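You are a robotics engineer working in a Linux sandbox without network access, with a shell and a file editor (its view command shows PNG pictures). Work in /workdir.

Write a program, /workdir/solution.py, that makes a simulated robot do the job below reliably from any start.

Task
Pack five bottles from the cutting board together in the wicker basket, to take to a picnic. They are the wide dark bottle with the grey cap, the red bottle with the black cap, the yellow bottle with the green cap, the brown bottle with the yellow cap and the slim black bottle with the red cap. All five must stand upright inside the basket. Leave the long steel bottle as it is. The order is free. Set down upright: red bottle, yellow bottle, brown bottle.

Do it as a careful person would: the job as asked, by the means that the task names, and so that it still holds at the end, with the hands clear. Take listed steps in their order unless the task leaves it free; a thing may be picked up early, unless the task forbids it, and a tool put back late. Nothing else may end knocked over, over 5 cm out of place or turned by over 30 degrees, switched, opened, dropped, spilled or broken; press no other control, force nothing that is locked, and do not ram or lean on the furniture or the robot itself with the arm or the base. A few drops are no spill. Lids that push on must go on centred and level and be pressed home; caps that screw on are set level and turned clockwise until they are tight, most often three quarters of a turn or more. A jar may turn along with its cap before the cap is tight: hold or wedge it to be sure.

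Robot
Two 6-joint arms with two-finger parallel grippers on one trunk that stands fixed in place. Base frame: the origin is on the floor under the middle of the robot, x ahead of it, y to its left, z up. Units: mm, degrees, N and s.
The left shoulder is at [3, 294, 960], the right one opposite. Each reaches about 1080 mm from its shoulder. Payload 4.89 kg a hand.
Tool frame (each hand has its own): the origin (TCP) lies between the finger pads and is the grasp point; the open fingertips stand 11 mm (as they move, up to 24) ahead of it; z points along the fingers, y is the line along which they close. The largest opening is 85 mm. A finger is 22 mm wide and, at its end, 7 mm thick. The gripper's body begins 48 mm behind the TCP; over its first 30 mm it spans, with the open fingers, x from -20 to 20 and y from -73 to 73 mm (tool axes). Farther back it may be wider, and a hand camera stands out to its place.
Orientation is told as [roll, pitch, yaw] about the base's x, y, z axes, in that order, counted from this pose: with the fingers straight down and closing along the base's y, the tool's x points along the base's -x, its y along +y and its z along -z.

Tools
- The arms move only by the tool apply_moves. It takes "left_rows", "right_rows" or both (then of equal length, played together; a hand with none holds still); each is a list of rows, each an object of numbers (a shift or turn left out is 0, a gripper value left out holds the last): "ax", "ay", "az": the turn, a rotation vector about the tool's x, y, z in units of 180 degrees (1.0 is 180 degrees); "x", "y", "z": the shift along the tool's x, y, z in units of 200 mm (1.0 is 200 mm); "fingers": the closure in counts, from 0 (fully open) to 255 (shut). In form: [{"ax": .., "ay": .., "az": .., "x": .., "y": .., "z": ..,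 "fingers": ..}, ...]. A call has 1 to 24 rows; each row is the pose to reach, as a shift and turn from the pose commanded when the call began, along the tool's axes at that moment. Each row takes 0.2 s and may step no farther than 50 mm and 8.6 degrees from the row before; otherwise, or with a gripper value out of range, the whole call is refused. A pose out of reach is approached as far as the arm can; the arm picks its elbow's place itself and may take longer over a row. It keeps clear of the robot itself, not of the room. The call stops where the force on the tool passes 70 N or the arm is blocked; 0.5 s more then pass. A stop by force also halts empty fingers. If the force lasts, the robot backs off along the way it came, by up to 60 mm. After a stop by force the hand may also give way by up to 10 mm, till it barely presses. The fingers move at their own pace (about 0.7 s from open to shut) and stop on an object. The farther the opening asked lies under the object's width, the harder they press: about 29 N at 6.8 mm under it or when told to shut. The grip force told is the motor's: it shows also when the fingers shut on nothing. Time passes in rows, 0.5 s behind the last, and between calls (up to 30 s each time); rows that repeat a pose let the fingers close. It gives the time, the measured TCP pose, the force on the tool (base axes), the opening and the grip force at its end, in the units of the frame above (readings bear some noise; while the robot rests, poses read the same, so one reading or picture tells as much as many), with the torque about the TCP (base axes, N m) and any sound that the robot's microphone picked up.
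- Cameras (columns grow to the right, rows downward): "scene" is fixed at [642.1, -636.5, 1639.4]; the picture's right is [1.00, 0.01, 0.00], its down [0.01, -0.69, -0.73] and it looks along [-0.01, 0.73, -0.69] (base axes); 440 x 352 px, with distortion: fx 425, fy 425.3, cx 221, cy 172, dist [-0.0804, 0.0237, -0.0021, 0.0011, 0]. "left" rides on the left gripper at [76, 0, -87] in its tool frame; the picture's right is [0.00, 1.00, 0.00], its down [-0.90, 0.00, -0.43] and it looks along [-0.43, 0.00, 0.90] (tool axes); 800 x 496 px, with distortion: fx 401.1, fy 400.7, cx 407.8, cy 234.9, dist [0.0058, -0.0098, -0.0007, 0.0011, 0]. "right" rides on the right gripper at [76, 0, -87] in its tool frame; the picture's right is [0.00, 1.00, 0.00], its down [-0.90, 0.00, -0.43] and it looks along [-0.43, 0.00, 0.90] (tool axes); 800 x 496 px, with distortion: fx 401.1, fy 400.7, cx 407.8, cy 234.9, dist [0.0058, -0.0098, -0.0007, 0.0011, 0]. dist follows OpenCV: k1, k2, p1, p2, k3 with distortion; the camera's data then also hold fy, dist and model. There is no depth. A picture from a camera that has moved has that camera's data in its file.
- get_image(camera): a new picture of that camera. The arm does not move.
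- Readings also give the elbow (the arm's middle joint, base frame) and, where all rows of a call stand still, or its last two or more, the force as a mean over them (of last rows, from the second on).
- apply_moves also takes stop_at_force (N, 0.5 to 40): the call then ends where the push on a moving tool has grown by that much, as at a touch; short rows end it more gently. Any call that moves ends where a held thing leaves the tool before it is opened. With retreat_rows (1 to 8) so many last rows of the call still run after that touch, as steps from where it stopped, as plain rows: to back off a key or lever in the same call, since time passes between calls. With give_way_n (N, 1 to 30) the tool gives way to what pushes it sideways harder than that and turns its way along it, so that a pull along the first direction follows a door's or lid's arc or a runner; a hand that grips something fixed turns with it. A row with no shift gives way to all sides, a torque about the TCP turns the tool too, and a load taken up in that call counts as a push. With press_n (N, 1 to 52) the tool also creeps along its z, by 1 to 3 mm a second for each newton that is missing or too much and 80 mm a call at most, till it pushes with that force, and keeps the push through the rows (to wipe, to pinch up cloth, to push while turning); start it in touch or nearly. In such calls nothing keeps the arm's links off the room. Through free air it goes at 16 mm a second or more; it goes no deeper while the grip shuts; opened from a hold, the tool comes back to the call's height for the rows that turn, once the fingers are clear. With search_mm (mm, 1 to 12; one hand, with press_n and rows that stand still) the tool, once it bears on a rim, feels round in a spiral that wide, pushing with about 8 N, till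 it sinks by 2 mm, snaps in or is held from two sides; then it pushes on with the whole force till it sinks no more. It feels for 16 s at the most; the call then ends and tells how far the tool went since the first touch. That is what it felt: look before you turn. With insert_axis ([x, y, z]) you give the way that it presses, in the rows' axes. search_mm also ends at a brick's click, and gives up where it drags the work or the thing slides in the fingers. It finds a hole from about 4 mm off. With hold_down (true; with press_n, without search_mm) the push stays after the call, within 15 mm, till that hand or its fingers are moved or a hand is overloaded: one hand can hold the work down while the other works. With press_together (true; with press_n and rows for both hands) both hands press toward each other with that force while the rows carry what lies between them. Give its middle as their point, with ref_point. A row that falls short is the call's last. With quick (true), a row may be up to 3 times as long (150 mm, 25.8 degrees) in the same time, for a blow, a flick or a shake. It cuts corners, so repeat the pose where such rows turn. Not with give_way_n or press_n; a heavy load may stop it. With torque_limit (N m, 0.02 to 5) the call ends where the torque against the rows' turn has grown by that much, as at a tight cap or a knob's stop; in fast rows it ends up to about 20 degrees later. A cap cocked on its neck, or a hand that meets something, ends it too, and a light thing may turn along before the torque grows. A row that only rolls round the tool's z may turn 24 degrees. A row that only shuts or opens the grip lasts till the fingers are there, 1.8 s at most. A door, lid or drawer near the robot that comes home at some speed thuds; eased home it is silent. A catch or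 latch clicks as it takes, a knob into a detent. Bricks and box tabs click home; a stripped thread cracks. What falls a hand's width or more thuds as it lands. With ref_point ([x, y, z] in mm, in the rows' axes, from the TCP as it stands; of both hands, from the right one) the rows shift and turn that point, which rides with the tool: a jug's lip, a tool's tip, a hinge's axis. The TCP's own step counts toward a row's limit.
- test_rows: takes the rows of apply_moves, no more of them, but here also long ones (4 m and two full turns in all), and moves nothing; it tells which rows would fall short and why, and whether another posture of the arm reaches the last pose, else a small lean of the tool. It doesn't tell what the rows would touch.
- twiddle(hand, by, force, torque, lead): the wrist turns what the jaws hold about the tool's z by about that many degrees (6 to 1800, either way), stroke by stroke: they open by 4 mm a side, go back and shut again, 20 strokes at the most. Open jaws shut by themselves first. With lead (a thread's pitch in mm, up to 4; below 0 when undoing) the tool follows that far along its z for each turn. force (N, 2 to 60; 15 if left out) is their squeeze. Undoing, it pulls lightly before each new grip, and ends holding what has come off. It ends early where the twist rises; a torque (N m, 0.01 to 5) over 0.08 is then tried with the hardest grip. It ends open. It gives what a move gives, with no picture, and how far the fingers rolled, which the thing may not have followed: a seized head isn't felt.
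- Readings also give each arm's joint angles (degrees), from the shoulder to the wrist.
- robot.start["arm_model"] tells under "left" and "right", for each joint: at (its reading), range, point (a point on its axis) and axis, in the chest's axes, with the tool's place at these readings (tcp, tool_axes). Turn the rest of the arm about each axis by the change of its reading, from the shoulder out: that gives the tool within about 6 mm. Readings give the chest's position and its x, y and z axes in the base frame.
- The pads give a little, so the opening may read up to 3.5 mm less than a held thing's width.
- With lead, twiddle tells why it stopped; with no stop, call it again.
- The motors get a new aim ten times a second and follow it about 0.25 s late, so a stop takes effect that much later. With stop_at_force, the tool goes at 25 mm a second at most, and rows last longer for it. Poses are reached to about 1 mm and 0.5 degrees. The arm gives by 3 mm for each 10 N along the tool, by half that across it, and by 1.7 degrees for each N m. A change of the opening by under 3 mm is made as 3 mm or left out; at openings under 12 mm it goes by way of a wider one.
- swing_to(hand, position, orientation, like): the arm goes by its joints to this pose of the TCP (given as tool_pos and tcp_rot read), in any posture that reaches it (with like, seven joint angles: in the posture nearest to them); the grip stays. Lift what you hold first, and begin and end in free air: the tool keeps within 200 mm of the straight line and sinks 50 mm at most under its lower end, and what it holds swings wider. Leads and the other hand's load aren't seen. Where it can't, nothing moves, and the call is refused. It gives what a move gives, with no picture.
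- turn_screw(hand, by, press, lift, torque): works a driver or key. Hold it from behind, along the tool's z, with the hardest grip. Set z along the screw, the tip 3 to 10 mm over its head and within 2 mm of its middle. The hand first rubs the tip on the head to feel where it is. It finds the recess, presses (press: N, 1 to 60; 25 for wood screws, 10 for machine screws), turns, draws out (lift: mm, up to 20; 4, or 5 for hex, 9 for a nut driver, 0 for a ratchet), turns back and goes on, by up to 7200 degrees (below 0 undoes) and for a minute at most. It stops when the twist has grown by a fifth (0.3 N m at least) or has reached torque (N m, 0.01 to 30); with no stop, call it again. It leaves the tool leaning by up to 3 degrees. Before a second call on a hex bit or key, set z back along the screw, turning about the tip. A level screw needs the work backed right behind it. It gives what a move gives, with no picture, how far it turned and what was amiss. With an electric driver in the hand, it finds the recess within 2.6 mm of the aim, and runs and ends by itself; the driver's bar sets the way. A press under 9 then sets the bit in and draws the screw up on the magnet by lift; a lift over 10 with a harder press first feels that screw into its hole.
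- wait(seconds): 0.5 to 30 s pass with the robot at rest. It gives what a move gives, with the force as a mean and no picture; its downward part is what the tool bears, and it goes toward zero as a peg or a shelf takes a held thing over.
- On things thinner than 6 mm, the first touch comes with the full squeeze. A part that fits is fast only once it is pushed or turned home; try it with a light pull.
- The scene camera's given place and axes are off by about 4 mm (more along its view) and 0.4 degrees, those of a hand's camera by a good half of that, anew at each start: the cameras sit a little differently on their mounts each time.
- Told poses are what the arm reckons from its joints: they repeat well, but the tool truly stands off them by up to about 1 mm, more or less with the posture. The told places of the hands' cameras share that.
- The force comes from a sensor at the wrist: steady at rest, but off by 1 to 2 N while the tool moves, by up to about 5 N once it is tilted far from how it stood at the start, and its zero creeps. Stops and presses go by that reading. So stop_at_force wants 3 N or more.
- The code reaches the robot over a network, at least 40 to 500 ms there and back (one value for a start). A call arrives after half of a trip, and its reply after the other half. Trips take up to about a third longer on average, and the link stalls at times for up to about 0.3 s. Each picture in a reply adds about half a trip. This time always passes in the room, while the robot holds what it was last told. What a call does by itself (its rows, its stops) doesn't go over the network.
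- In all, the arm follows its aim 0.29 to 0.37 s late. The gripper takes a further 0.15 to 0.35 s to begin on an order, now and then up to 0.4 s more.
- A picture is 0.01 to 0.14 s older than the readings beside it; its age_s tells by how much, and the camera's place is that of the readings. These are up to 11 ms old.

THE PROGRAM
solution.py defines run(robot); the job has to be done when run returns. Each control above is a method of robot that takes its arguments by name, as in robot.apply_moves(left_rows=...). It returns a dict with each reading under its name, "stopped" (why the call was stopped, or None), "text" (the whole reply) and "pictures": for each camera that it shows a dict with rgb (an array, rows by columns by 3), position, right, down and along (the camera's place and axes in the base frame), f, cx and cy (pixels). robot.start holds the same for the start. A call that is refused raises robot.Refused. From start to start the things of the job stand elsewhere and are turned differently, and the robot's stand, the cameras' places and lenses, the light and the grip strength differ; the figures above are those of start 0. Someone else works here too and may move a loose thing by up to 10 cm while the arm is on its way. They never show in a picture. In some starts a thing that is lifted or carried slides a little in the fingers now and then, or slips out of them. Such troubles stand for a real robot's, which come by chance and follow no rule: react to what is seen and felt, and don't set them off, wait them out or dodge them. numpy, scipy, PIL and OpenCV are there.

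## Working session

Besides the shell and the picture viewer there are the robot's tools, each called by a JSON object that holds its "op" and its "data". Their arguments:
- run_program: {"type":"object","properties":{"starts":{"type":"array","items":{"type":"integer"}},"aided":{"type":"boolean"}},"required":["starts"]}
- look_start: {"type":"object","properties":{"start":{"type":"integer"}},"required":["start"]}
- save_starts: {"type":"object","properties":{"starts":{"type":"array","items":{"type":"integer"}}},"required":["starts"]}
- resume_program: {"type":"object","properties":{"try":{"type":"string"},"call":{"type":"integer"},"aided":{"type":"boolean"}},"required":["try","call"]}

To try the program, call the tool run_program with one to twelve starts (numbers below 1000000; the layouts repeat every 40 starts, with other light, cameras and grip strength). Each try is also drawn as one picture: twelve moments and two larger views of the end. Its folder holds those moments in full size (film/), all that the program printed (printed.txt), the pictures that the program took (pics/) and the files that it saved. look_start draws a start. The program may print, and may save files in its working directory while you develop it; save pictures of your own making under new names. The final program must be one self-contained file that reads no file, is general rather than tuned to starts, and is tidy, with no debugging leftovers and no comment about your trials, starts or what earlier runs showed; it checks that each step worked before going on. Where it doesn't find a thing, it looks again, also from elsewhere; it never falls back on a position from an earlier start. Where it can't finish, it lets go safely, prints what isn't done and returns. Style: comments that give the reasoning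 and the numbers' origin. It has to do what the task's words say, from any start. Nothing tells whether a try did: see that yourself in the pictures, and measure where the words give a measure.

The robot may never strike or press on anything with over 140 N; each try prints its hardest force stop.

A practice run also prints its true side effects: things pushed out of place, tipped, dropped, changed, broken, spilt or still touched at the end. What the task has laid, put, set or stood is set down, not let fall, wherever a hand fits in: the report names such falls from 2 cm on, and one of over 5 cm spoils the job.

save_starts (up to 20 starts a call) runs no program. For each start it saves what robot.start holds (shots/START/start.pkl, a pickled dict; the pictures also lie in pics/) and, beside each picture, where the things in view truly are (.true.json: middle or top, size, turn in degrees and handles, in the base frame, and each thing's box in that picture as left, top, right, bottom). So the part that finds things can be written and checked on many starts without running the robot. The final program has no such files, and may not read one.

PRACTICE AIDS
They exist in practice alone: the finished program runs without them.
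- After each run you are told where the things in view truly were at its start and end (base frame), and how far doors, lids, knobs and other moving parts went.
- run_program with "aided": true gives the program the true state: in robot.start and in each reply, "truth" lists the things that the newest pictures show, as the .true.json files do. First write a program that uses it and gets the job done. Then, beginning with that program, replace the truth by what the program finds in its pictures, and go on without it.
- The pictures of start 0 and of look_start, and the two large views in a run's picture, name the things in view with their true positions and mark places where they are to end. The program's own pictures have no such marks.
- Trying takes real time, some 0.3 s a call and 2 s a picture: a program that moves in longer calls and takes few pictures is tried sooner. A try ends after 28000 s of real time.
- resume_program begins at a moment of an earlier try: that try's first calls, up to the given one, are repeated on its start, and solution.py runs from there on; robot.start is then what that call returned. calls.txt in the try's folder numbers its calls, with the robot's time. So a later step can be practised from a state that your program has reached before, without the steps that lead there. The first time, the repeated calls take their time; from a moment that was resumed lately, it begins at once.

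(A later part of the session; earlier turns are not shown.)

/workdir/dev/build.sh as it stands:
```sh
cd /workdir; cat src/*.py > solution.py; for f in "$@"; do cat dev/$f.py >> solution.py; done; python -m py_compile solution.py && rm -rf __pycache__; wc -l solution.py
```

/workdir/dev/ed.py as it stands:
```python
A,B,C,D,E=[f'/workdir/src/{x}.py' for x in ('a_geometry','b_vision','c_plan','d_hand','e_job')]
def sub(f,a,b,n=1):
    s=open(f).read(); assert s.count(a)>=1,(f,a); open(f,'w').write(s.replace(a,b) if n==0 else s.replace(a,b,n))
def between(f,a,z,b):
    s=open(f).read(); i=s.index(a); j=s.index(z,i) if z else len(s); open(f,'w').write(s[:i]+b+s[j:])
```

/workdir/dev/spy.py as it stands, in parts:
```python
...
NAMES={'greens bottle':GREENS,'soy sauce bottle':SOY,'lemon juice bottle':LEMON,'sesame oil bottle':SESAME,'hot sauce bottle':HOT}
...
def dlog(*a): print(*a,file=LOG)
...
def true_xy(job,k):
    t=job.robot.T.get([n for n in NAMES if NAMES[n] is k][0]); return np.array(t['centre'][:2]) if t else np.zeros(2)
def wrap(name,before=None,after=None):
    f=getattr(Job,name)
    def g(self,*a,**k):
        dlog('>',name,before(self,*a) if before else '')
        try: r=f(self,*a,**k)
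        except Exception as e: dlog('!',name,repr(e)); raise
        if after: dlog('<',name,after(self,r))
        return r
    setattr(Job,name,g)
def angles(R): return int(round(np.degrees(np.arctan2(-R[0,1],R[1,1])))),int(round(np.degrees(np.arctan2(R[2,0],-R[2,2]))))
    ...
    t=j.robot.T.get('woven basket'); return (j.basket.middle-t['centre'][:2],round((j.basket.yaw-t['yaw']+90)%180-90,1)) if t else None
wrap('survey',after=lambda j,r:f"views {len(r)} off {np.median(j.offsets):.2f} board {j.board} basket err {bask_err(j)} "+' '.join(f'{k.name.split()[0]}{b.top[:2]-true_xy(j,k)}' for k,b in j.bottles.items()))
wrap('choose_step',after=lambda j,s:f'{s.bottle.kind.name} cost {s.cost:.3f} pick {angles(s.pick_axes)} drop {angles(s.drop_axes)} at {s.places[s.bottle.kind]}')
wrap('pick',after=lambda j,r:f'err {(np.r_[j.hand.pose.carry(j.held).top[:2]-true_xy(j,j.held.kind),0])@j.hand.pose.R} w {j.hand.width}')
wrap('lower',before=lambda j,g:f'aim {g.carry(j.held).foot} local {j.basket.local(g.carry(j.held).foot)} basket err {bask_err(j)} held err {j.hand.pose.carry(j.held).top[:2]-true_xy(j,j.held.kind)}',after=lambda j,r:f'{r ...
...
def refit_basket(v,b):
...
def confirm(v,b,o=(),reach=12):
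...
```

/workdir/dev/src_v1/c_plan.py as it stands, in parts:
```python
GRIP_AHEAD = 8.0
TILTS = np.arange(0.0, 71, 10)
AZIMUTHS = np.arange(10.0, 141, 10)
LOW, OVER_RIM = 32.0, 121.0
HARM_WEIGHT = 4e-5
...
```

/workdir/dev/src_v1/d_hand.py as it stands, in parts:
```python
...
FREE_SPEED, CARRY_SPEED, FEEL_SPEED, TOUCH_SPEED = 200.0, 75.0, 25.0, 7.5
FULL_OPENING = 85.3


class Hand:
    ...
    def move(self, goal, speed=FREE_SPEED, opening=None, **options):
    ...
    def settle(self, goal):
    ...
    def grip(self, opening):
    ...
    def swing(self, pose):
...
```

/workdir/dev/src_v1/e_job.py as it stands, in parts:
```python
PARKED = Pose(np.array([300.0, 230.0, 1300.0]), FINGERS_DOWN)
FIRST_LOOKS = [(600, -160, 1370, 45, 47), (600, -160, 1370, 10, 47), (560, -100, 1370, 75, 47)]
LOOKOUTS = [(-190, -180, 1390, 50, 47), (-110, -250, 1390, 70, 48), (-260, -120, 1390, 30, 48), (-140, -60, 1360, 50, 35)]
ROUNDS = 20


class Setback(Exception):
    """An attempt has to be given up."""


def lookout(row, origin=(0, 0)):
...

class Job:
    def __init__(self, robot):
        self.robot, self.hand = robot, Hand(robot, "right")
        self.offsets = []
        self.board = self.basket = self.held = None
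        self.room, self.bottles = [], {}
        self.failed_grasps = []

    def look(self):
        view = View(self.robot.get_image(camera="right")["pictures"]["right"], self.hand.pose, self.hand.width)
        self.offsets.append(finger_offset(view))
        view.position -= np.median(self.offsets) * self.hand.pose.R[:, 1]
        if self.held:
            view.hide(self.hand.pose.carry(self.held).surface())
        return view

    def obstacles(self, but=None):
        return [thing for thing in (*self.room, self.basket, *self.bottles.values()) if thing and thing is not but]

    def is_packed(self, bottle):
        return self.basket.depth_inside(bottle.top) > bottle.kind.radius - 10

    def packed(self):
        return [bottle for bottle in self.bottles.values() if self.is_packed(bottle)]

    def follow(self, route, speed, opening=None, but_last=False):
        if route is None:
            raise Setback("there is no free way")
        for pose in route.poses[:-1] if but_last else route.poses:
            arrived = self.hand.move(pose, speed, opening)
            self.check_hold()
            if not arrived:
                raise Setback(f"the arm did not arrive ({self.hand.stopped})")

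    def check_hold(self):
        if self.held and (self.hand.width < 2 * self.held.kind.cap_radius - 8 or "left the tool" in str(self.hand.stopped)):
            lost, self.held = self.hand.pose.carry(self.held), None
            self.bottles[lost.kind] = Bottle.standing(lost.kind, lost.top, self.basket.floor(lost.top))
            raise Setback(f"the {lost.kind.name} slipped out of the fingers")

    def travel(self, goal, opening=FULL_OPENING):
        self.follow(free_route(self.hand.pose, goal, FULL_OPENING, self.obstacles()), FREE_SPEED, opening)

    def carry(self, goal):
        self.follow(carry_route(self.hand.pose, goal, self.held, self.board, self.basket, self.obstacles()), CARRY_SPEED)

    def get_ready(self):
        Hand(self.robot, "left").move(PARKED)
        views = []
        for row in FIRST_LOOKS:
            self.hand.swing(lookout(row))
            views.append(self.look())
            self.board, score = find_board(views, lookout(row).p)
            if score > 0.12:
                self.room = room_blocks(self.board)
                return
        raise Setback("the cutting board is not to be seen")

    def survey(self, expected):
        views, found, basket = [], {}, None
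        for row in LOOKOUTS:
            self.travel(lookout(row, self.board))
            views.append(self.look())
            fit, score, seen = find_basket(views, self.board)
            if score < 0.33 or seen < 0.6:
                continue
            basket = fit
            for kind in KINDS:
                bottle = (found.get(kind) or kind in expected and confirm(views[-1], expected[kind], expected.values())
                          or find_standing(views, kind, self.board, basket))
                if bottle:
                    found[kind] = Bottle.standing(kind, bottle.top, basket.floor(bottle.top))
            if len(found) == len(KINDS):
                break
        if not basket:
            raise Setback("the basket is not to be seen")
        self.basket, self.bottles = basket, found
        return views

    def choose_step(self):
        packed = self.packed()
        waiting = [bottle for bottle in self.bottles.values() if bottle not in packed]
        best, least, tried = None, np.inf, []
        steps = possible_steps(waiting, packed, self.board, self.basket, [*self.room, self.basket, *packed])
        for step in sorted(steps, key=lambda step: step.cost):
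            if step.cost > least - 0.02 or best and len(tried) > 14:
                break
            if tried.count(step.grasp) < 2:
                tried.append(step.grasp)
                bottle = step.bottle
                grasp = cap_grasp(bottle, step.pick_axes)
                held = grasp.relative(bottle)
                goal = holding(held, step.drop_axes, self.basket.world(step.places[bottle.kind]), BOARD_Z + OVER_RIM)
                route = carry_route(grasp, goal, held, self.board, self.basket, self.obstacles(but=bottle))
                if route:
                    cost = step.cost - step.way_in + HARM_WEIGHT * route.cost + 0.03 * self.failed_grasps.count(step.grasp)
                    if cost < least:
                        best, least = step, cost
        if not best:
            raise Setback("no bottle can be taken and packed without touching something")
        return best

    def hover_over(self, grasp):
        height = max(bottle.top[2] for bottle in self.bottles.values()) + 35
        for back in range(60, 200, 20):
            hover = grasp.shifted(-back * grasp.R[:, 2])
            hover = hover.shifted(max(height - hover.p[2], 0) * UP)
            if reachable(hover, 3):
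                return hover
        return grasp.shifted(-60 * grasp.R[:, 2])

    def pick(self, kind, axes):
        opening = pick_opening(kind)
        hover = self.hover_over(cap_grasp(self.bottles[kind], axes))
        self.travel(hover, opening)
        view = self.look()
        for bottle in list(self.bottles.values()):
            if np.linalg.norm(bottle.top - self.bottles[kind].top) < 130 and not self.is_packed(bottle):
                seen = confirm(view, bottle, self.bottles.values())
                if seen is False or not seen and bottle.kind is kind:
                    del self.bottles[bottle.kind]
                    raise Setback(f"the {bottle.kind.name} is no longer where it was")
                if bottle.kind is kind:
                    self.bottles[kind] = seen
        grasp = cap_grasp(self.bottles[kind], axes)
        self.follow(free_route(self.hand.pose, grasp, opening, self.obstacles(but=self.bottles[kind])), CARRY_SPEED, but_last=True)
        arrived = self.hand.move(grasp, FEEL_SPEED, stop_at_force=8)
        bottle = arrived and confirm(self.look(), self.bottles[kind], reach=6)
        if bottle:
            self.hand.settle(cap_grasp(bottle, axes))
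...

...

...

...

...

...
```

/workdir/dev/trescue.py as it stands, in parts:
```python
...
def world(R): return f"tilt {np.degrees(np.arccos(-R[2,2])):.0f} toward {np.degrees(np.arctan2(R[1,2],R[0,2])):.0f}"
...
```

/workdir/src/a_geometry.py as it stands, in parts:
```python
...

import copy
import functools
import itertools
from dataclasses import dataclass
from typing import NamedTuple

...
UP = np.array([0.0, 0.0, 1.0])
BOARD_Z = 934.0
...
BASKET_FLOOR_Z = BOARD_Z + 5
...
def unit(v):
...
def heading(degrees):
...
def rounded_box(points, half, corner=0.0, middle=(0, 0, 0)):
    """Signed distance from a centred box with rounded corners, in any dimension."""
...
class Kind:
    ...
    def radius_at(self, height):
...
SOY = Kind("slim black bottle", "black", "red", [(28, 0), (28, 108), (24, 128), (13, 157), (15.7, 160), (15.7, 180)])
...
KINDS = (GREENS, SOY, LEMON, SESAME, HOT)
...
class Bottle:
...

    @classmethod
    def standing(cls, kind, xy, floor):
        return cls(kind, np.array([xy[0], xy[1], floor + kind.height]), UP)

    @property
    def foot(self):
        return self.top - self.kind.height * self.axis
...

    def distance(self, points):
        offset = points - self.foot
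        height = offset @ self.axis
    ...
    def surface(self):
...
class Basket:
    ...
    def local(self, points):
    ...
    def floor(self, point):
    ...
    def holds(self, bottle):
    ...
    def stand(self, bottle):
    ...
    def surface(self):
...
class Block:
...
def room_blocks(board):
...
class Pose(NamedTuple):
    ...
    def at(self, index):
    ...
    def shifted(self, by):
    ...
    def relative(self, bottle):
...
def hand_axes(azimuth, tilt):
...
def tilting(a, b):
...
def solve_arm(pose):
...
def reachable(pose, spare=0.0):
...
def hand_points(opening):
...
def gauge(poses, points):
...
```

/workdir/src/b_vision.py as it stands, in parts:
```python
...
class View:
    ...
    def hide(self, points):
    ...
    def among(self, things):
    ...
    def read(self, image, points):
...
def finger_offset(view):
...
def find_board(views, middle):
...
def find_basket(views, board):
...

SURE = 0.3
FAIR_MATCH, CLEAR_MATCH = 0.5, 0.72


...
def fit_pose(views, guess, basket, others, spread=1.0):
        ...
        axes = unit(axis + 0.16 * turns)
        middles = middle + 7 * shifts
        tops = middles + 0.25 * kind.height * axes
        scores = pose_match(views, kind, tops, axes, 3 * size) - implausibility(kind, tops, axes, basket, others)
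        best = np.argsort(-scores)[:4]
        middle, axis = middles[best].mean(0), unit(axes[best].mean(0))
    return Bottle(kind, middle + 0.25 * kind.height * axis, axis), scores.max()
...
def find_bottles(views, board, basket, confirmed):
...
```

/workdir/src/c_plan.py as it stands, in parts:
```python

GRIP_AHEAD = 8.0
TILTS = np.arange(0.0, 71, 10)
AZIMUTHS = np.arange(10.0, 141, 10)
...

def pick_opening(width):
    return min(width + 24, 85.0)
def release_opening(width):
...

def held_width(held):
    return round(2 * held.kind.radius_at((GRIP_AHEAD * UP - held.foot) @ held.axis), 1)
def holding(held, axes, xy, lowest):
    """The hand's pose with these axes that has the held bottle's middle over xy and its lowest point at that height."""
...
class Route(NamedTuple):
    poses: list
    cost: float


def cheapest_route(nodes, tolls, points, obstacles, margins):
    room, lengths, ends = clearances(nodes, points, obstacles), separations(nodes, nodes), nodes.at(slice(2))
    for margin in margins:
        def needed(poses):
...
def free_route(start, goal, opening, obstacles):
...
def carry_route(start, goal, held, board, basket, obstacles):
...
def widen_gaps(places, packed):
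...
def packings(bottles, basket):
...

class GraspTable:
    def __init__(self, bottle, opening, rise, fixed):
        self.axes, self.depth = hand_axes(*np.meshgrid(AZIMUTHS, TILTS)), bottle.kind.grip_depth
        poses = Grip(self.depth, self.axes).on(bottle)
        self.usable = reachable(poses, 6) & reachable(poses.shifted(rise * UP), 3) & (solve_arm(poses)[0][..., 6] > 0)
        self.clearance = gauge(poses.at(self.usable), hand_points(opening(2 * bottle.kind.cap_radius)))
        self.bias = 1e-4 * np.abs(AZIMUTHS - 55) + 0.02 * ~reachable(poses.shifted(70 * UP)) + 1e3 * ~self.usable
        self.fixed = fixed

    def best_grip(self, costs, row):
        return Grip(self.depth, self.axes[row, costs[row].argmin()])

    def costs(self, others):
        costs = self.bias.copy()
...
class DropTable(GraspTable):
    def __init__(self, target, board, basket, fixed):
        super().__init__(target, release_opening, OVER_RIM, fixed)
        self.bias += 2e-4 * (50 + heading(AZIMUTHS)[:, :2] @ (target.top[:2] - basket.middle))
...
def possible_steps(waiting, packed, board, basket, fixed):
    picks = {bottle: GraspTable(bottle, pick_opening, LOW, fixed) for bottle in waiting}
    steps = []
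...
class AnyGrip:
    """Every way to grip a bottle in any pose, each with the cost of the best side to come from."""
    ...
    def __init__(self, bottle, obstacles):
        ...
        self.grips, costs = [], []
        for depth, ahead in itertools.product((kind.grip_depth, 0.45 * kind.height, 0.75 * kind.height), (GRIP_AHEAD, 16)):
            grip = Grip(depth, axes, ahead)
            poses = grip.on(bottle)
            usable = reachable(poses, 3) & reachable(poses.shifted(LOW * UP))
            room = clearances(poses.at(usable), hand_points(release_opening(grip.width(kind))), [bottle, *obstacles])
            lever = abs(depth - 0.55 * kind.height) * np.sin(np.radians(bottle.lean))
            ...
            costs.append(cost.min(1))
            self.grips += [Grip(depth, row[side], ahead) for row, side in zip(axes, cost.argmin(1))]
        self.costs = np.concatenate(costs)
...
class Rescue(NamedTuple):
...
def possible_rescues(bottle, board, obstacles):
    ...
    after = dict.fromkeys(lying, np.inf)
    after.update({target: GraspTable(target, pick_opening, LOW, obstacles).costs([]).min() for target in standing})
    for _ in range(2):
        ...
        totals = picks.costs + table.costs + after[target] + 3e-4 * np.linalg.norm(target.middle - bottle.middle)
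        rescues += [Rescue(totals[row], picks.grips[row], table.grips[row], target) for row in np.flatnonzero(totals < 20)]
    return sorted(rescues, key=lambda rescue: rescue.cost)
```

```bash
cd /workdir && python - <<'X'
import sys; sys.path.insert(0,'dev')
from ed import *
sub(A,"import copy\nimport functools\nimport itertools\n","import copy\nimport functools\nimport itertools\nfrom contextlib import suppress\n")
sub(A,"""    def distance(self, points):
        return rounded_box(points, (self.high""","""    @classmethod
    def around(cls, thing, margin):
        return cls(thing.surface().min(0) - margin, thing.surface().max(0) + margin)

    def distance(self, points):
        return rounded_box(points, (self.high""")
sub(B,"""        middles = middle + 7 * shifts
""","""        middles = middle + 7 * shifts
        rest = basket.floor(middle) + kind.radius
        lying = (np.abs(axes[:, 2]) < 0.14) & (middles[:, 2] < rest + 15)
        axes[lying], middles[lying, 2] = unit(axes[lying] * [1, 1, 0]), rest
""")
between(C,"def pick_opening(","def held_width(",'''WIDE, TIGHT = 24.0, 14.0


class Grip(NamedTuple):
    axes: np.ndarray
    depth: float
    slack: float
    ahead: float = GRIP_AHEAD

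    def on(self, bottle):
        axes = tilting(UP, bottle.axis) @ self.axes
        return Pose(bottle.top - self.depth * bottle.axis - self.ahead * axes[..., 2], axes)

    def width(self, kind):
        return round(2 * kind.radius_at(kind.height - self.depth), 1)

    def opening(self, kind):
        return min(self.width(kind) + self.slack, FULL_OPENING)


''')
sub(C,"GRIP_AHEAD = 8.0\n","FULL_OPENING = 85.3\nGRIP_AHEAD = 8.0\n")
sub(D,"FULL_OPENING = 85.3\n","")
between(C,"class GraspTable:","    def costs(",'''class GraspTable:
    def __init__(self, bottle, slack, rise, fixed):
        self.grips = Grip(hand_axes(*np.meshgrid(AZIMUTHS, TILTS)), bottle.kind.grip_depth, slack)
        poses = self.grips.on(bottle)
        self.usable = reachable(poses, 6) & reachable(poses.shifted(rise * UP), 3) & (solve_arm(poses)[0][..., 6] > 0)
        self.clearance = gauge(poses.at(self.usable), hand_points(self.grips.opening(bottle.kind)))
        self.bias = 1e-4 * np.abs(AZIMUTHS - 55) + 0.02 * ~reachable(poses.shifted(70 * UP)) + 1e3 * ~self.usable
        self.fixed = fixed

    def best_grip(self, costs, row):
        return self.grips._replace(axes=self.grips.axes[row, costs[row].argmin()])

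''')
sub(C,"release_opening, OVER_RIM","TIGHT, OVER_RIM")
sub(C,"GraspTable(bottle, pick_opening, LOW, fixed)","GraspTable(bottle, TIGHT if basket.holds(bottle) else WIDE, LOW, fixed)")
sub(C,"GraspTable(target, pick_opening, LOW","GraspTable(target, WIDE, LOW")
sub(C,"0.75 * kind.height","0.8 * kind.height")
sub(C,"grip = Grip(depth, axes, ahead)","grip = Grip(axes, depth, TIGHT, ahead)")
sub(C,"hand_points(release_opening(grip.width(kind)))","hand_points(grip.opening(kind))")
sub(C,"[Grip(depth, row[side], ahead) for row","[grip._replace(axes=row[side]) for row")
sub(C,"class GraspTable:",'''def best_gap(bottles, basket):
    return max(gap for gap, _ in packings(bottles, basket))


class GraspTable:''')
sub(C,"""    cost: float
    pick: Grip
    drop: Grip
    target: Bottle
""","""    cost: float
    bottle: Bottle
    pick: Grip
    drop: Grip
    target: Bottle
""")
sub(C,"Rescue(totals[row], picks.grips[row], table.grips[row], target) for row","Rescue(totals[row], bottle, picks.grips[row], table.grips[row], target)\n                    for row")
between(E,"ROUNDS = 20","class Setback","ROUNDS, TRIES = 40, 5\n\n\n")
between(E,"class Job:",None,'''class Job:
    def __init__(self, robot):
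        self.robot, self.hand = robot, Hand(robot, "right")
        self.offsets, self.views = [], []
        self.board = self.basket = self.steel = None
        self.room, self.bottles = [], {}
        self.held = self.taken_at = None
        self.set_down = set()
        self.tried_grips, self.setbacks = [], []

    def look(self):
        view = View(self.robot.get_image(camera="right")["pictures"]["right"], self.hand.pose, self.hand.width)
        self.offsets.append(finger_offset(view))
        view.position -= np.median(self.offsets) * self.hand.pose.R[:, 1]
        if self.held:
            view.hide(self.hand.pose.carry(self.held).surface())
        return view

    def others(self, kind):
        return [bottle for bottle in self.bottles.values() if bottle.kind is not kind]

    def obstacles(self, *but):
        things = [*self.room, self.basket, self.steel, *self.bottles.values()]
        return [thing for thing in things if thing and thing not in but]

    def packed(self):
        return [bottle for bottle in self.bottles.values() if self.basket.holds(bottle) and not bottle.fallen]

    def finished(self):
        return [bottle.kind for bottle in self.packed() if bottle.kind in self.set_down]

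    def follow(self, route, speed, opening=None, but_last=False):
        if route is None:
            raise Setback("there is no free way")
        for pose in route.poses[:-1] if but_last else route.poses:
            arrived = self.hand.move(pose, speed, opening)
            self.check_hold()
            if not arrived:
                raise Setback(f"the arm did not arrive ({self.hand.stopped})")

    def check_hold(self):
        if self.held and (self.hand.width < held_width(self.held) - 8 or "left the tool" in str(self.hand.stopped)):
            lost, self.held = self.hand.pose.carry(self.held), None
            self.bottles[lost.kind] = self.basket.stand(lost)
            raise Setback(f"the {lost.kind.name} slipped out of the fingers")

    def travel(self, goal, opening=FULL_OPENING):
        self.follow(free_route(self.hand.pose, goal, FULL_OPENING, self.obstacles()), FREE_SPEED, opening)

    def carry(self, goal):
        self.follow(carry_route(self.hand.pose, goal, self.held, self.board, self.basket, self.obstacles()), CARRY_SPEED)

    def rise(self, height):
        rises = [rise for rise in range(0, height + 1, 5) if reachable(self.hand.pose.shifted(rise * UP), -3)]
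        self.hand.move(self.hand.pose.shifted(max(rises, default=0) * UP), CARRY_SPEED)

    def get_ready(self):
        Hand(self.robot, "left").move(PARKED)
        views = []
        for row in FIRST_LOOKS:
            self.hand.swing(lookout(row))
            views.append(self.look())
            self.board, score = find_board(views, lookout(row).p)
            if score > 0.12:
                self.room = room_blocks(self.board)
                return
        raise Setback("the cutting board is not to be seen")

    def survey(self, thorough):
        self.views, confirmed, basket = [], {}, None
        aside = 30 * heading(137.5 * len(self.setbacks))[:2] * bool(self.setbacks)
        for row in LOOKOUTS:
            self.travel(lookout(row, self.board + aside))
            self.views.append(self.look())
            fit, score, seen = find_basket(self.views, self.board)
            if score > RIM_MATCH and seen > 0.6:
                basket = fit
            for kind, bottle in self.bottles.items():
                if not bottle.fallen and not confirmed.get(kind):
                    confirmed[kind] = confirm(self.views[-1], bottle, self.others(kind))
            if basket and not thorough and all(map(confirmed.get, KINDS)):
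                self.basket, self.bottles = basket, {kind: basket.stand(confirmed[kind]) for kind in KINDS}
                return
        if not basket:
            raise Setback("the basket is not to be seen")
        self.bottles, steel = find_bottles(self.views, self.board, basket, confirmed)
        self.basket, self.steel = basket, Block.around(steel, 10)
        self.set_down -= {kind for kind, bottle in self.bottles.items() if bottle.fallen}

    def choose_step(self, waiting):
        packed = [bottle for bottle in self.packed() if bottle not in waiting]
        steps = possible_steps(waiting, packed, self.board, self.basket, self.obstacles(*waiting))
        best, least, tried = None, np.inf, []
        for step in sorted(steps, key=lambda step: step.cost):
            if step.cost > least - 0.02 or best and len(tried) > 14:
                break
            if tried.count(step.grasp) < 2:
                tried.append(step.grasp)
                bottle, grasp = step.bottle, step.pick.on(step.bottle)
                held = grasp.relative(bottle)
                goal = holding(held, step.drop.axes, self.basket.world(step.places[bottle.kind]), BOARD_Z + OVER_RIM)
                route = carry_route(grasp, goal, held, self.board, self.basket, self.obstacles(bottle))
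                if route:
                    cost = step.cost - step.way_in + HARM_WEIGHT * route.cost + 0.03 * self.tried_grips.count(step.grasp)
                    if cost < least:
                        best, least = step, cost
        return best

    def choose_rescue(self, bottles, most=np.inf):
        for bottle in bottles:
            obstacles = self.obstacles(bottle)
            for rescue in possible_rescues(bottle, self.board, obstacles)[:20]:
                grasp, goal = rescue.pick.on(bottle), rescue.drop.on(rescue.target).shifted(LOW * UP)
                if (rescue.cost < most and self.way_down(self.hover_over(grasp), bottle, rescue.pick)
                        and carry_route(grasp, goal, grasp.relative(bottle), self.board, self.basket, obstacles)):
                    return rescue
        return None

    def hover_over(self, grasp):
        height = max(bottle.top[2] for bottle in self.bottles.values()) + 35
        for back in range(60, 200, 20):
            hover = grasp.shifted(-back * grasp.R[:, 2])
            hover = hover.shifted(max(height - hover.p[2], 0) * UP)
            if reachable(hover, 3):
                return hover
        return grasp.shifted(-60 * grasp.R[:, 2])

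    def way_down(self, hover, bottle, grip):
        return free_route(hover, grip.on(bottle), grip.opening(bottle.kind), self.obstacles())

    def sight_again(self, view, bottle, reach):
        others = self.others(bottle.kind)
        if not bottle.fallen:
            return confirm(view, bottle, others, reach)
        views = [seen.among([self.basket, *others]) for seen in (view, *self.views)]
        fit, score = fit_pose([*views, views[0], views[0]], bottle, self.basket, others, reach / 16)
        return score > FAIR_MATCH - 0.1 and fit

    def check_basket(self, view):
        basket, score, seen = refit_basket([view], self.basket)
        if score < RIM_MATCH - 0.03 and seen > 0.1:
            raise Setback("the basket is no longer where it was")
        return basket

    def pick(self, bottle, grip):
        kind, opening = bottle.kind, grip.opening(bottle.kind)
        hover = self.hover_over(grip.on(bottle))
        self.travel(hover, opening)
        view = self.look()
        for other in self.others(kind):
            if np.linalg.norm(other.top - bottle.top) < 130 and not (other.fallen or self.basket.holds(other)):
                if self.sight_again(view, other, 12) is False:
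                    raise Setback(f"the {other.kind.name} is no longer where it was")
        bottle = self.sight_again(view, bottle, 12)
        if not bottle:
            raise Setback(f"the {kind.name} is no longer where it was")
        self.bottles[kind] = bottle
        self.follow(self.way_down(self.hand.pose, bottle, grip), CARRY_SPEED, but_last=True)
        last_stop = self.hand.pose
        bottle = self.hand.move(grip.on(bottle), FEEL_SPEED, stop_at_force=8) and self.sight_again(self.look(), bottle, 6)
        if bottle:
            self.hand.settle(grip.on(bottle))
            self.hand.grip(0)
            if -4.5 < self.hand.width - grip.width(kind) < 2.5:
                self.held, self.taken_at = self.hand.pose.relative(bottle), self.hand.pose
                self.held.top[1] = 0
                self.set_down.discard(kind)
                del self.bottles[kind]
                return
            self.hand.grip(opening)
        self.hand.move(last_stop, CARRY_SPEED)
        raise Setback(f"the {kind.name} was not between the fingers")

    def lower(self, goal):
        self.hand.settle(Pose(np.array([*goal.p[:2], self.hand.pose.p[2]]), goal.R))
        last_touch = 0.0
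        for _ in range(6):
            if self.hand.pose.p[2] > goal.p[2] + 25:
                self.hand.move(goal.shifted(22 * UP), FEEL_SPEED, stop_at_force=5)
            else:
                self.hand.move(goal.shifted(-10 * UP), TOUCH_SPEED, stop_at_force=4)
            self.check_hold()
            if self.hand.stopped:
                touch = self.hand.pose.p[2] - goal.p[2]
                if abs(touch - last_touch) < 2:
                    return touch < 30
                last_touch = touch
        return False

    def let_go(self):
        bottle = self.hand.pose.carry(self.held)
        self.hand.grip(min(held_width(self.held) + TIGHT, FULL_OPENING))
        self.held, self.bottles[bottle.kind] = None, bottle if bottle.fallen else self.basket.stand(bottle)
        self.set_down.add(bottle.kind)
        self.rise(85)

    def follow_basket(self, basket):
        for bottle in self.packed():
            self.bottles[bottle.kind] = Bottle.standing(bottle.kind, basket.world(self.basket.local(bottle.top)), BASKET_FLOOR_Z)
        self.basket = basket

    def pack(self, step):
        kind, places, axes = step.bottle.kind, step.places, step.drop.axes
        self.tried_grips.append(step.grasp)
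        self.pick(step.bottle, step.pick)
        for _ in range(4):
            self.carry(holding(self.held, axes, self.basket.world(places[kind]), BOARD_Z + OVER_RIM))
            view = self.look()
            self.follow_basket(self.check_basket(view))
            for bottle in self.packed():
                self.bottles[bottle.kind] = self.sight_again(view, bottle, 4.5) or bottle
            _, places = widen_gaps(places, {b.kind: self.basket.local(b.top) for b in self.packed()})
            if self.lower(holding(self.held, axes, self.basket.world(places[kind]), BASKET_FLOOR_Z)):
                return self.let_go()
        raise Setback(f"the {kind.name} does not go down to the basket's floor")

    def rescue(self, plan):
        self.pick(plan.bottle, plan.pick)
        goal = holding(self.held, plan.drop.on(plan.target).R, plan.target.middle, BOARD_Z)
        self.carry(goal.shifted(LOW * UP))
        if not self.lower(goal):
            raise Setback(f"the {plan.bottle.kind.name} does not go down to the board")
        self.let_go()

    def put_back(self):
        with suppress(Setback):
            self.carry(self.taken_at.shifted(LOW * UP))
        with suppress(Setback):
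            if self.held:
                middle = self.hand.pose.carry(self.held).middle
                self.lower(holding(self.held, self.hand.pose.R, middle, self.basket.floor(middle)))
                self.let_go()

    def clear_basket(self, fallen):
        plan = self.choose_rescue(fallen)
        if not plan and np.isfinite(AnyGrip(fallen[0], self.obstacles(*self.bottles.values())).costs).any():
            plan = self.choose_rescue(sorted(self.packed(), key=lambda bottle: bottle.distance(fallen[0].middle)))
        if not plan:
            raise Setback(f"the {fallen[0].kind.name} has fallen over in the basket, where the fingers cannot get at it")
        self.rescue(plan)

    def next_to_pack(self):
        packed = self.packed()
        loose = [bottle for bottle in packed if bottle.kind not in self.set_down]
        if loose:
            return loose[:1]
        if packed and best_gap(packed, self.basket) < 2:
            return [max(packed, key=lambda bottle: best_gap([b for b in packed if b is not bottle], self.basket))]
        return [bottle for bottle in self.bottles.values() if bottle not in packed and not bottle.fallen]

    def advance(self):
        fallen = [bottle for bottle in self.bottles.values() if bottle.fallen]
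        if any(map(self.basket.holds, fallen)):
            self.clear_basket(list(filter(self.basket.holds, fallen)))
        elif plan := self.choose_rescue(fallen, most=1.5):
            self.rescue(plan)
        elif step := self.choose_step(self.next_to_pack()):
            self.pack(step)
        elif plan := self.choose_rescue(fallen):
            self.rescue(plan)
        else:
            raise Setback("no bottle is in sight that can be taken without touching something")

    def work(self):
        self.get_ready()
        thorough = True
        for _ in range(ROUNDS):
            try:
                self.survey(thorough)
                if len(self.finished()) == len(KINDS):
                    return
                self.advance()
                thorough = len(self.finished()) == len(KINDS)
            except (Setback, self.robot.Refused) as why:
                if self.held:
                    self.put_back()
                self.rise(60)
                self.setbacks.append(str(why))
                if self.setbacks.count(str(why)) == TRIES:
                    raise
                print(f"Looking again: {why}.")
                thorough = True


def run(robot):
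    job = Job(robot)
    try:
        job.work()
    except (Setback, robot.Refused) as why:
        print(f"Stopping: {why}.")
    missing = [kind.name for kind in KINDS if kind not in job.finished()]
    print("Not packed: " + ", ".join(missing) + "." if missing else "All five bottles stand in the basket.")
''')
sub(B,"SURE = 0.3\n","SURE = 0.3\nRIM_MATCH = 0.33\n")
X
python - <<'E'
s=open('/workdir/dev/spy.py').read()
s=s.replace("""f"views {len(r)} off""","""f"views {len(j.views)} off""").replace("f'{k.name.split()[0]}{b.top[:2]-true_xy(j,k)}'","f'{k.name.split()[0]}{b.middle-true_c(j,k)}'+(f' lean {b.lean:.0f} axis {b.axis*100}' if b.fallen else '')")
s=s.replace("def wrap(","""def true_c(job,k):
    t=job.robot.T.get([n for n in NAMES if NAMES[n] is k][0]); return np.array(t['centre']) if t else np.zeros(3)
def wrap(""")
s=s.replace("f'{s.bottle.kind.name} cost","s and f'{s.bottle.kind.name} cost").replace("s.pick_axes","s.pick.axes").replace("s.drop_axes","s.drop.axes")
s=s.replace("""wrap('pick',after=lambda j,r:f'err {(np.r_[j.hand.pose.carry(j.held).top[:2]-true_xy(j,j.held.kind),0])@j.hand.pose.R} w {j.hand.width}')""",
"""wrap('pick',after=lambda j,r:f'err {(j.hand.pose.carry(j.held).middle-true_c(j,j.held.kind))@j.hand.pose.R} w {j.hand.width}')
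wrap('choose_rescue',after=lambda j,s:s and f'{s.bottle.kind.name} cost {s.cost:.2f} depth {s.pick.depth:.0f}/{s.pick.ahead} slant {angles(s.pick.axes)[1]} target {s.target.middle} {s.target.axis*100}')
_sa=Job.sight_again
def sight_again(j,v,b,reach):
    r=_sa(j,v,b,reach)
    if b.fallen: dlog('      refit',b.kind.name,r and (r.middle-true_c(j,b.kind),round(r.lean),r.axis*100))
    return r
Job.sight_again=sight_again""")
s+='''_gr=Job.get_ready
def get_ready(j):
    if j.robot.start['clock']<1: return _gr(j)
    p=j.hand.pose.p; j.board=p[:2]-LOOKOUTS[0][:2]; j.room=room_blocks(j.board); j.set_down=set(KINDS) if j.robot.start['clock']%1 or 1 else set()
    if RESUME_LOOSE: j.set_down-={SOY}
RESUME_LOOSE=0
Job.get_ready=get_ready
'''
open('/workdir/dev/spy.py','w').write(s)
E
sh dev/build.sh spy; python - <<'E'
import glob
for f in sorted(glob.glob('/workdir/src/*.py')): exec(open(f).read())
for bx in (810,860):
  for by in (-58,-8,42):
    print(bx,by,[int(sum(reachable(lookout(r,np.array([bx,by])+30*heading(float(a))[:2]),3) for a in range(0,360,30))) for r in LOOKOUTS])
E
```

```text
1468 solution.py
810 -58 [12, 12, 12, 12]
810 -8 [12, 12, 10, 12]
810 42 [12, 12, 2, 12]
860 -58 [12, 12, 12, 12]
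860 -8 [12, 12, 12, 12]
860 42 [12, 12, 4, 12]
```

```bash
cd /workdir && python - <<'E'
import glob
for f in sorted(glob.glob('/workdir/src/*.py')): exec(open(f).read())
np.set_printoptions(precision=0,suppress=True)
for r in [LOOKOUTS[2],(-250,-140,1390,35,48),(-250,-140,1390,34,48)]:
  print(r,solve_arm(lookout(r,np.array([810,42])))[0],[int(sum(reachable(lookout(r,np.array([bx,by])+30*heading(float(a))[:2]),3) for a in range(0,360,30))) for bx in (810,860) for by in (-58,-8,42)])
E
sed -i 's/(-260, -120, 1390, 30, 48)/(-250, -140, 1390, 35, 48)/' src/e_job.py; sh dev/build.sh spy
```

```text
(-260, -120, 1390, 30, 48) [ 18.  -7.   0.  83. 123.  81. 172.] [12, 10, 2, 12, 12, 4]
(-250, -140, 1390, 35, 48) [ 13.  -8.   0.  83. 121.  74. 165.] [12, 12, 12, 12, 12, 12]
(-250, -140, 1390, 34, 48) [ 13.  -8.   0.  83. 122.  75. 166.] [12, 12, 12, 12, 12, 12]
1468 solution.py
```

{"op": "resume_program", "data": {"try": "010_start56", "call": 46, "aided": true}}

```text
start 56: the program ran to its end; ended at 679 s after 158 calls; force stops 0; side effects: lemon juice bottle tipped; lemon juice bottle was dropped, not set down; lemon juice bottle was let fall 16 cm into its place; picture: runs/011_start56/film.png
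truly, at the start (base frame, mm): greens bottle middle [828.0, -149.0, 1005.0], turned 174.0 degrees; woven basket top [680.0, -90.0, 939.0], turned -90.0 degrees; hot sauce bottle middle [645.0, 60.0, 1009.0], turned -90.0 degrees; lemon juice bottle middle [647.0, 125.0, 1004.0], turned 0.0 degrees; sesame oil bottle middle [778.0, 140.0, 1009.0], turned 144.0 degrees; soy sauce bottle middle [841.0, 21.0, 1024.0], turned 174.0 degrees; woven basket middle [680.0, -90.0, 984.0], turned -90.0 degrees; greens bottle cap middle [829.0, -149.0, 1072.0], turned 174.0 degrees; freezer door middle [475.0, 544.0, 1319.0], turned to 0.0 degrees (shut 0.0, open 115.0); cutting board middle [810.0, -8.0, 926.0], turned -90.0 degrees
truly, at the end (base frame, mm): greens bottle middle [654.0, -115.0, 1011.0], turned 174.0 degrees; hot sauce bottle middle [713.0, -91.0, 1014.0], turned -112.0 degrees; lemon juice bottle middle [732.0, 108.0, 959.0], turned 0.0 degrees; sesame oil bottle middle [715.0, -148.0, 1014.0], turned 168.0 degrees; soy sauce bottle middle [646.0, -36.0, 1029.0], turned 174.0 degrees; cutting board middle [810.0, -8.0, 926.0], turned -90.0 degrees; woven basket middle [680.0, -90.0, 984.0], turned -90.0 degrees; greens bottle cap middle [654.0, -115.0, 1078.0], turned 174.0 degrees; steel bottle cap middle [959.0, 64.0, 968.0], turned 0.0 degrees; steel bottle middle [959.0, -44.0, 968.0], turned 0.0 degrees; freezer door middle [475.0, 544.0, 1319.0], turned to 0.0 degrees (shut 0.0, open 115.0)
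truly, parts that move: freezer door turns from 0 (shut) to 115 (open) degrees: 0 at the start, 0 to 0 on the way, 0 at the end; faucet spout turns from 0 (shut) to 95 (open) degrees: 0 at the start, 0 to 0 on the way, 0 at the end; faucet lever turns from 0 (shut) to 32 (open) degrees: -0 at the start, -0 to -0 on the way, -0 at the end
Looking again: the arm did not arrive (stopped in row 16 (right hand): the arm was blocked; the commanded pose is now the measured one).
Looking again: the arm did not arrive (stopped in row 17 (right hand): the arm was blocked (hand on something outside); the commanded pose is now the measured one).
Looking again: the arm did not arrive (stopped in row 16 (right hand): the arm was blocked; the commanded pose is now the measured one).
Looking again: the arm did not arrive (stopped in row 15 (right hand): the arm was blocked; the commanded pose is now the measured one).
Looking again: the arm did not arrive (stopped in row 16 (right hand): the arm was blocked; the commanded pose is now the measured one).
Looking again: the arm did not arrive (stopped in row 17 (right hand): the arm was blocked (hand on something outside); the commanded pose is now the measured one).
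Looking again: the arm did not arrive (stopped in row 16 (right hand): the arm was blocked; the commanded pose is now the measured one).
Stopping: the arm did not arrive (stopped in row 16 (right hand): the arm was blocked; the commanded pose is now the measured one).
Not packed: yellow bottle.
```

```bash
cd /workdir && grep -n -A14 "< choose_rescue yellow" runs/011_start56/dev.log | head -50 | cut -c1-260; grep -c . runs/011_start56/dev.log; grep "blocked" runs/011_start56/dev.log | grep apply | cut -c1-200; ls runs/011_start56 runs/011_start56/film
```

```text
188:< choose_rescue yellow bottle cost 1.65 depth 112/16 slant 60 target [ 669.6  118.4 1004. ] [  0.   0. 100.]
189-> pick 
190-    [84] apply_moves t=365.4 p=[709.9, 88.5, 1039.9] o=[17.1, -25.7, -99.9] w=64.5 F=[-1.2, 0.0, 0.8] T=[0.14, -0.14, 0.04] stopped in row 16 (right hand): the arm was blocked; the commanded pose is now the measured one 
191-! pick Setback('the arm did not arrive (stopped in row 16 (right hand): the arm was blocked; the commanded pose is now the measured one)')
192-    [85] apply_moves t=366.5 p=[710.7, 88.7, 1041.2] o=[17.1, -25.7, -99.9] w=64.5 F=[-0.7, -0.8, -0.4] T=[0.14, -0.13, 0.03] stopped in row 3 (right hand): the arm was blocked; the commanded pose is now the measured one 
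193-> survey 
194-    [86] apply_moves t=371.1 p=[587.9, -171.0, 1390.2] o=[0.3, 46.8, -129.6] w=85.3 F=[2.5, 1.2, -3.4] T=[0.07, -0.08, 0.02]  
195-    [87] picture 25
196-      rim score 0.56 seen 1.00
197-      confirm slim black bottle True cap 0.76 body 1.00 seen 1.00 dist 415
198-      confirm brown bottle True cap 0.86 body 1.00 seen 1.00 dist 437
199-      confirm red bottle True cap 0.73 body 1.00 seen 1.00 dist 444
200-      confirm wide dark bottle True cap 0.88 body 1.00 seen 1.00 dist 430
201-    [88] apply_moves t=373.5 p=[666.5, -241.5, 1389.9] o=[-0.2, 48.2, -110.3] w=85.3 F=[1.3, 1.1, -3.1] T=[0.1, -0.07, 0.04]  
202-    [89] picture 26
--
216:< choose_rescue yellow bottle cost 1.71 depth 112/16 slant 60 target [ 669.6  118.4 1004. ] [  0.   0. 100.]
217-> pick 
218-    [94] apply_moves t=409.9 p=[715.4, 73.9, 1044.7] o=[18.1, -26.4, -100.6] w=64.5 F=[-0.9, 0.0, -0.2] T=[0.08, -0.14, 0.02] stopped in row 17 (right hand): the arm was blocked (hand on something outside); the commanded pose is now the 
219-! pick Setback('the arm did not arrive (stopped in row 17 (right hand): the arm was blocked (hand on something outside); the commanded pose is now the measured one)')
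220-    [95] apply_moves t=411.6 p=[715.7, 74.1, 1068.9] o=[18.2, -26.4, -100.6] w=64.5 F=[-0.6, -0.7, -0.8] T=[0.1, -0.13, 0.02]  
221-> survey 
222-    [96] apply_moves t=413.6 p=[679.2, 46.7, 1114.5] o=[18.2, -26.4, -100.6] w=85.3 F=[-0.6, -0.9, -0.5] T=[0.14, -0.11, 0.01]  
223-    [97] apply_moves t=417.7 p=[612.9, -220.7, 1390.2] o=[0.2, 46.9, -129.9] w=85.3 F=[2.3, 1.5, -2.8] T=[0.0, -0.05, -0.01]  
224-    [98] picture 29
225-      rim score 0.52 seen 1.00
226-      confirm wide dark bottle True cap 0.87 body 1.00 seen 1.00 dist 437
227-      confirm slim black bottle True cap 0.73 body 1.00 seen 1.00 dist 432
228-      confirm brown bottle True cap 0.86 body 1.00 seen 1.00 dist 436
229-      confirm red bottle True cap 0.73 body 1.00 seen 1.00 dist 450
230-    [99] apply_moves t=420.1 p=[692.3, -292.2, 1389.3] o=[-0.4, 48.2, -110.4] w=85.3 F=[2.1, 0.9, -3.2] T=[0.12, -0.01, 0.12]  
--
245:< choose_rescue yellow bottle cost 1.68 depth 112/16 slant 60 target [ 669.6  118.4 1004. ] [  0.   0. 100.]
246-> pick 
247-    [105] apply_moves t=454.3 p=[710.5, 89.4, 1040.6] o=[17.1, -25.5, -100.1] w=64.5 F=[-0.5, -0.7, -0.2] T=[0.15, -0.09, 0.02] stopped in row 16 (right hand): the arm was blocked; the commanded pose is now the measured one 
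248-! pick Setback('the arm did not arrive (stopped in row 16 (right hand): the arm was blocked; the commanded pose is now the measured one)')
249-    [106] apply_moves t=455.9 p=[711.5, 89.3, 1050.1] o=[17.2, -25.4, -100.1] w=64.5 F=[-0.3, -0.5, -0.8] T=[0.08, -0.06, 0.0]  
250-> survey 
251-    [107] apply_moves t=460.5 p=[628.2, -167.3, 1390.3] o=[-0.1, 46.7, -129.9] w=85.3 F=[2.1, 1.7, -2.6] T=[-0.03, -0.06, -0.03]  
252-    [108] picture 33
253-      rim score 0.55 seen 1.00
254-      confirm wide dark bottle True cap 0.88 body 1.00 seen 1.00 dist 425
255-      confirm slim black bottle True cap 0.76 body 1.00 seen 1.00 dist 410
256-      confirm brown bottle True cap 0.87 body 1.00 seen 1.00 dist 427
257-      confirm red bottle True cap 0.70 body 1.00 seen 1.00 dist 433
258-    [109] apply_moves t=462.9 p=[706.7, -238.0, 1389.7] o=[0.2, 48.4, -109.9] w=85.3 F=[1.6, 0.8, -2.8] T=[0.1, -0.04, 0.08]  
259-    [110] picture 34
--
273:< choose_rescue yellow bottle cost 1.73 depth 112/16 slant 60 target [ 669.6  118.4 1004. ] [  0.   0. 100.]
274-> pick 
391
    [84] apply_moves t=365.4 p=[709.9, 88.5, 1039.9] o=[17.1, -25.7, -99.9] w=64.5 F=[-1.2, 0.0, 0.8] T=[0.14, -0.14, 0.04] stopped in row 16 (right hand): the arm was blocked; the commanded pose is n
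    [85] apply_moves t=366.5 p=[710.7, 88.7, 1041.2] o=[17.1, -25.7, -99.9] w=64.5 F=[-0.7, -0.8, -0.4] T=[0.14, -0.13, 0.03] stopped in row 3 (right hand): the arm was blocked; the commanded pose is 
    [94] apply_moves t=409.9 p=[715.4, 73.9, 1044.7] o=[18.1, -26.4, -100.6] w=64.5 F=[-0.9, 0.0, -0.2] T=[0.08, -0.14, 0.02] stopped in row 17 (right hand): the arm was blocked (hand on something out
    [105] apply_moves t=454.3 p=[710.5, 89.4, 1040.6] o=[17.1, -25.5, -100.1] w=64.5 F=[-0.5, -0.7, -0.2] T=[0.15, -0.09, 0.02] stopped in row 16 (right hand): the arm was blocked; the commanded pose 
    [115] apply_moves t=496.9 p=[713.0, 88.7, 1041.7] o=[17.2, -25.4, -100.5] w=64.5 F=[-0.3, -0.4, -0.4] T=[0.11, -0.08, 0.01] stopped in row 15 (right hand): the arm was blocked; the commanded pose 
    [125] apply_moves t=540.5 p=[709.6, 88.6, 1040.2] o=[17.2, -25.6, -100.0] w=64.5 F=[-0.7, -0.2, -0.2] T=[0.11, -0.11, 0.03] stopped in row 16 (right hand): the arm was blocked; the commanded pose 
    [126] apply_moves t=541.5 p=[709.6, 88.7, 1041.8] o=[17.2, -25.6, -100.0] w=64.5 F=[-0.5, -0.5, -0.8] T=[0.09, -0.09, 0.02] stopped in row 3 (right hand): the arm was blocked; the commanded pose i
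    [136] apply_moves t=587.8 p=[714.9, 75.2, 1039.6] o=[17.7, -26.5, -99.9] w=64.5 F=[-0.5, -0.2, -0.5] T=[0.07, -0.07, 0.03] stopped in row 17 (right hand): the arm was blocked (hand on something ou
    [146] apply_moves t=631.5 p=[716.9, 84.2, 1045.6] o=[18.6, -26.5, -100.7] w=64.5 F=[-0.8, -0.6, -0.6] T=[0.1, -0.12, 0.03] stopped in row 16 (right hand): the arm was blocked; the commanded pose i
    [157] apply_moves t=677.7 p=[708.2, 88.7, 1038.5] o=[17.1, -25.7, -99.5] w=64.5 F=[-0.1, -1.1, -0.5] T=[0.18, -0.04, 0.02] stopped in row 16 (right hand): the arm was blocked; the commanded pose i
    [158] apply_moves t=678.8 p=[708.3, 88.8, 1040.0] o=[17.1, -25.7, -99.5] w=64.5 F=[-0.5, -0.5, -1.2] T=[0.06, -0.11, 0.01] stopped in row 3 (right hand): the arm was blocked; the commanded pose is
runs/011_start56:
calls.txt
dev.log
film
film.png
log.pkl
pics
printed.txt
solution.py

runs/011_start56/film:
00_0s.png
01_43s.png
02_69s.png
03_94s.png
04_111s.png
05_149s.png
06_178s.png
07_241s.png
08_300s.png
09_410s.png
10_588s.png
11_679s.png
```

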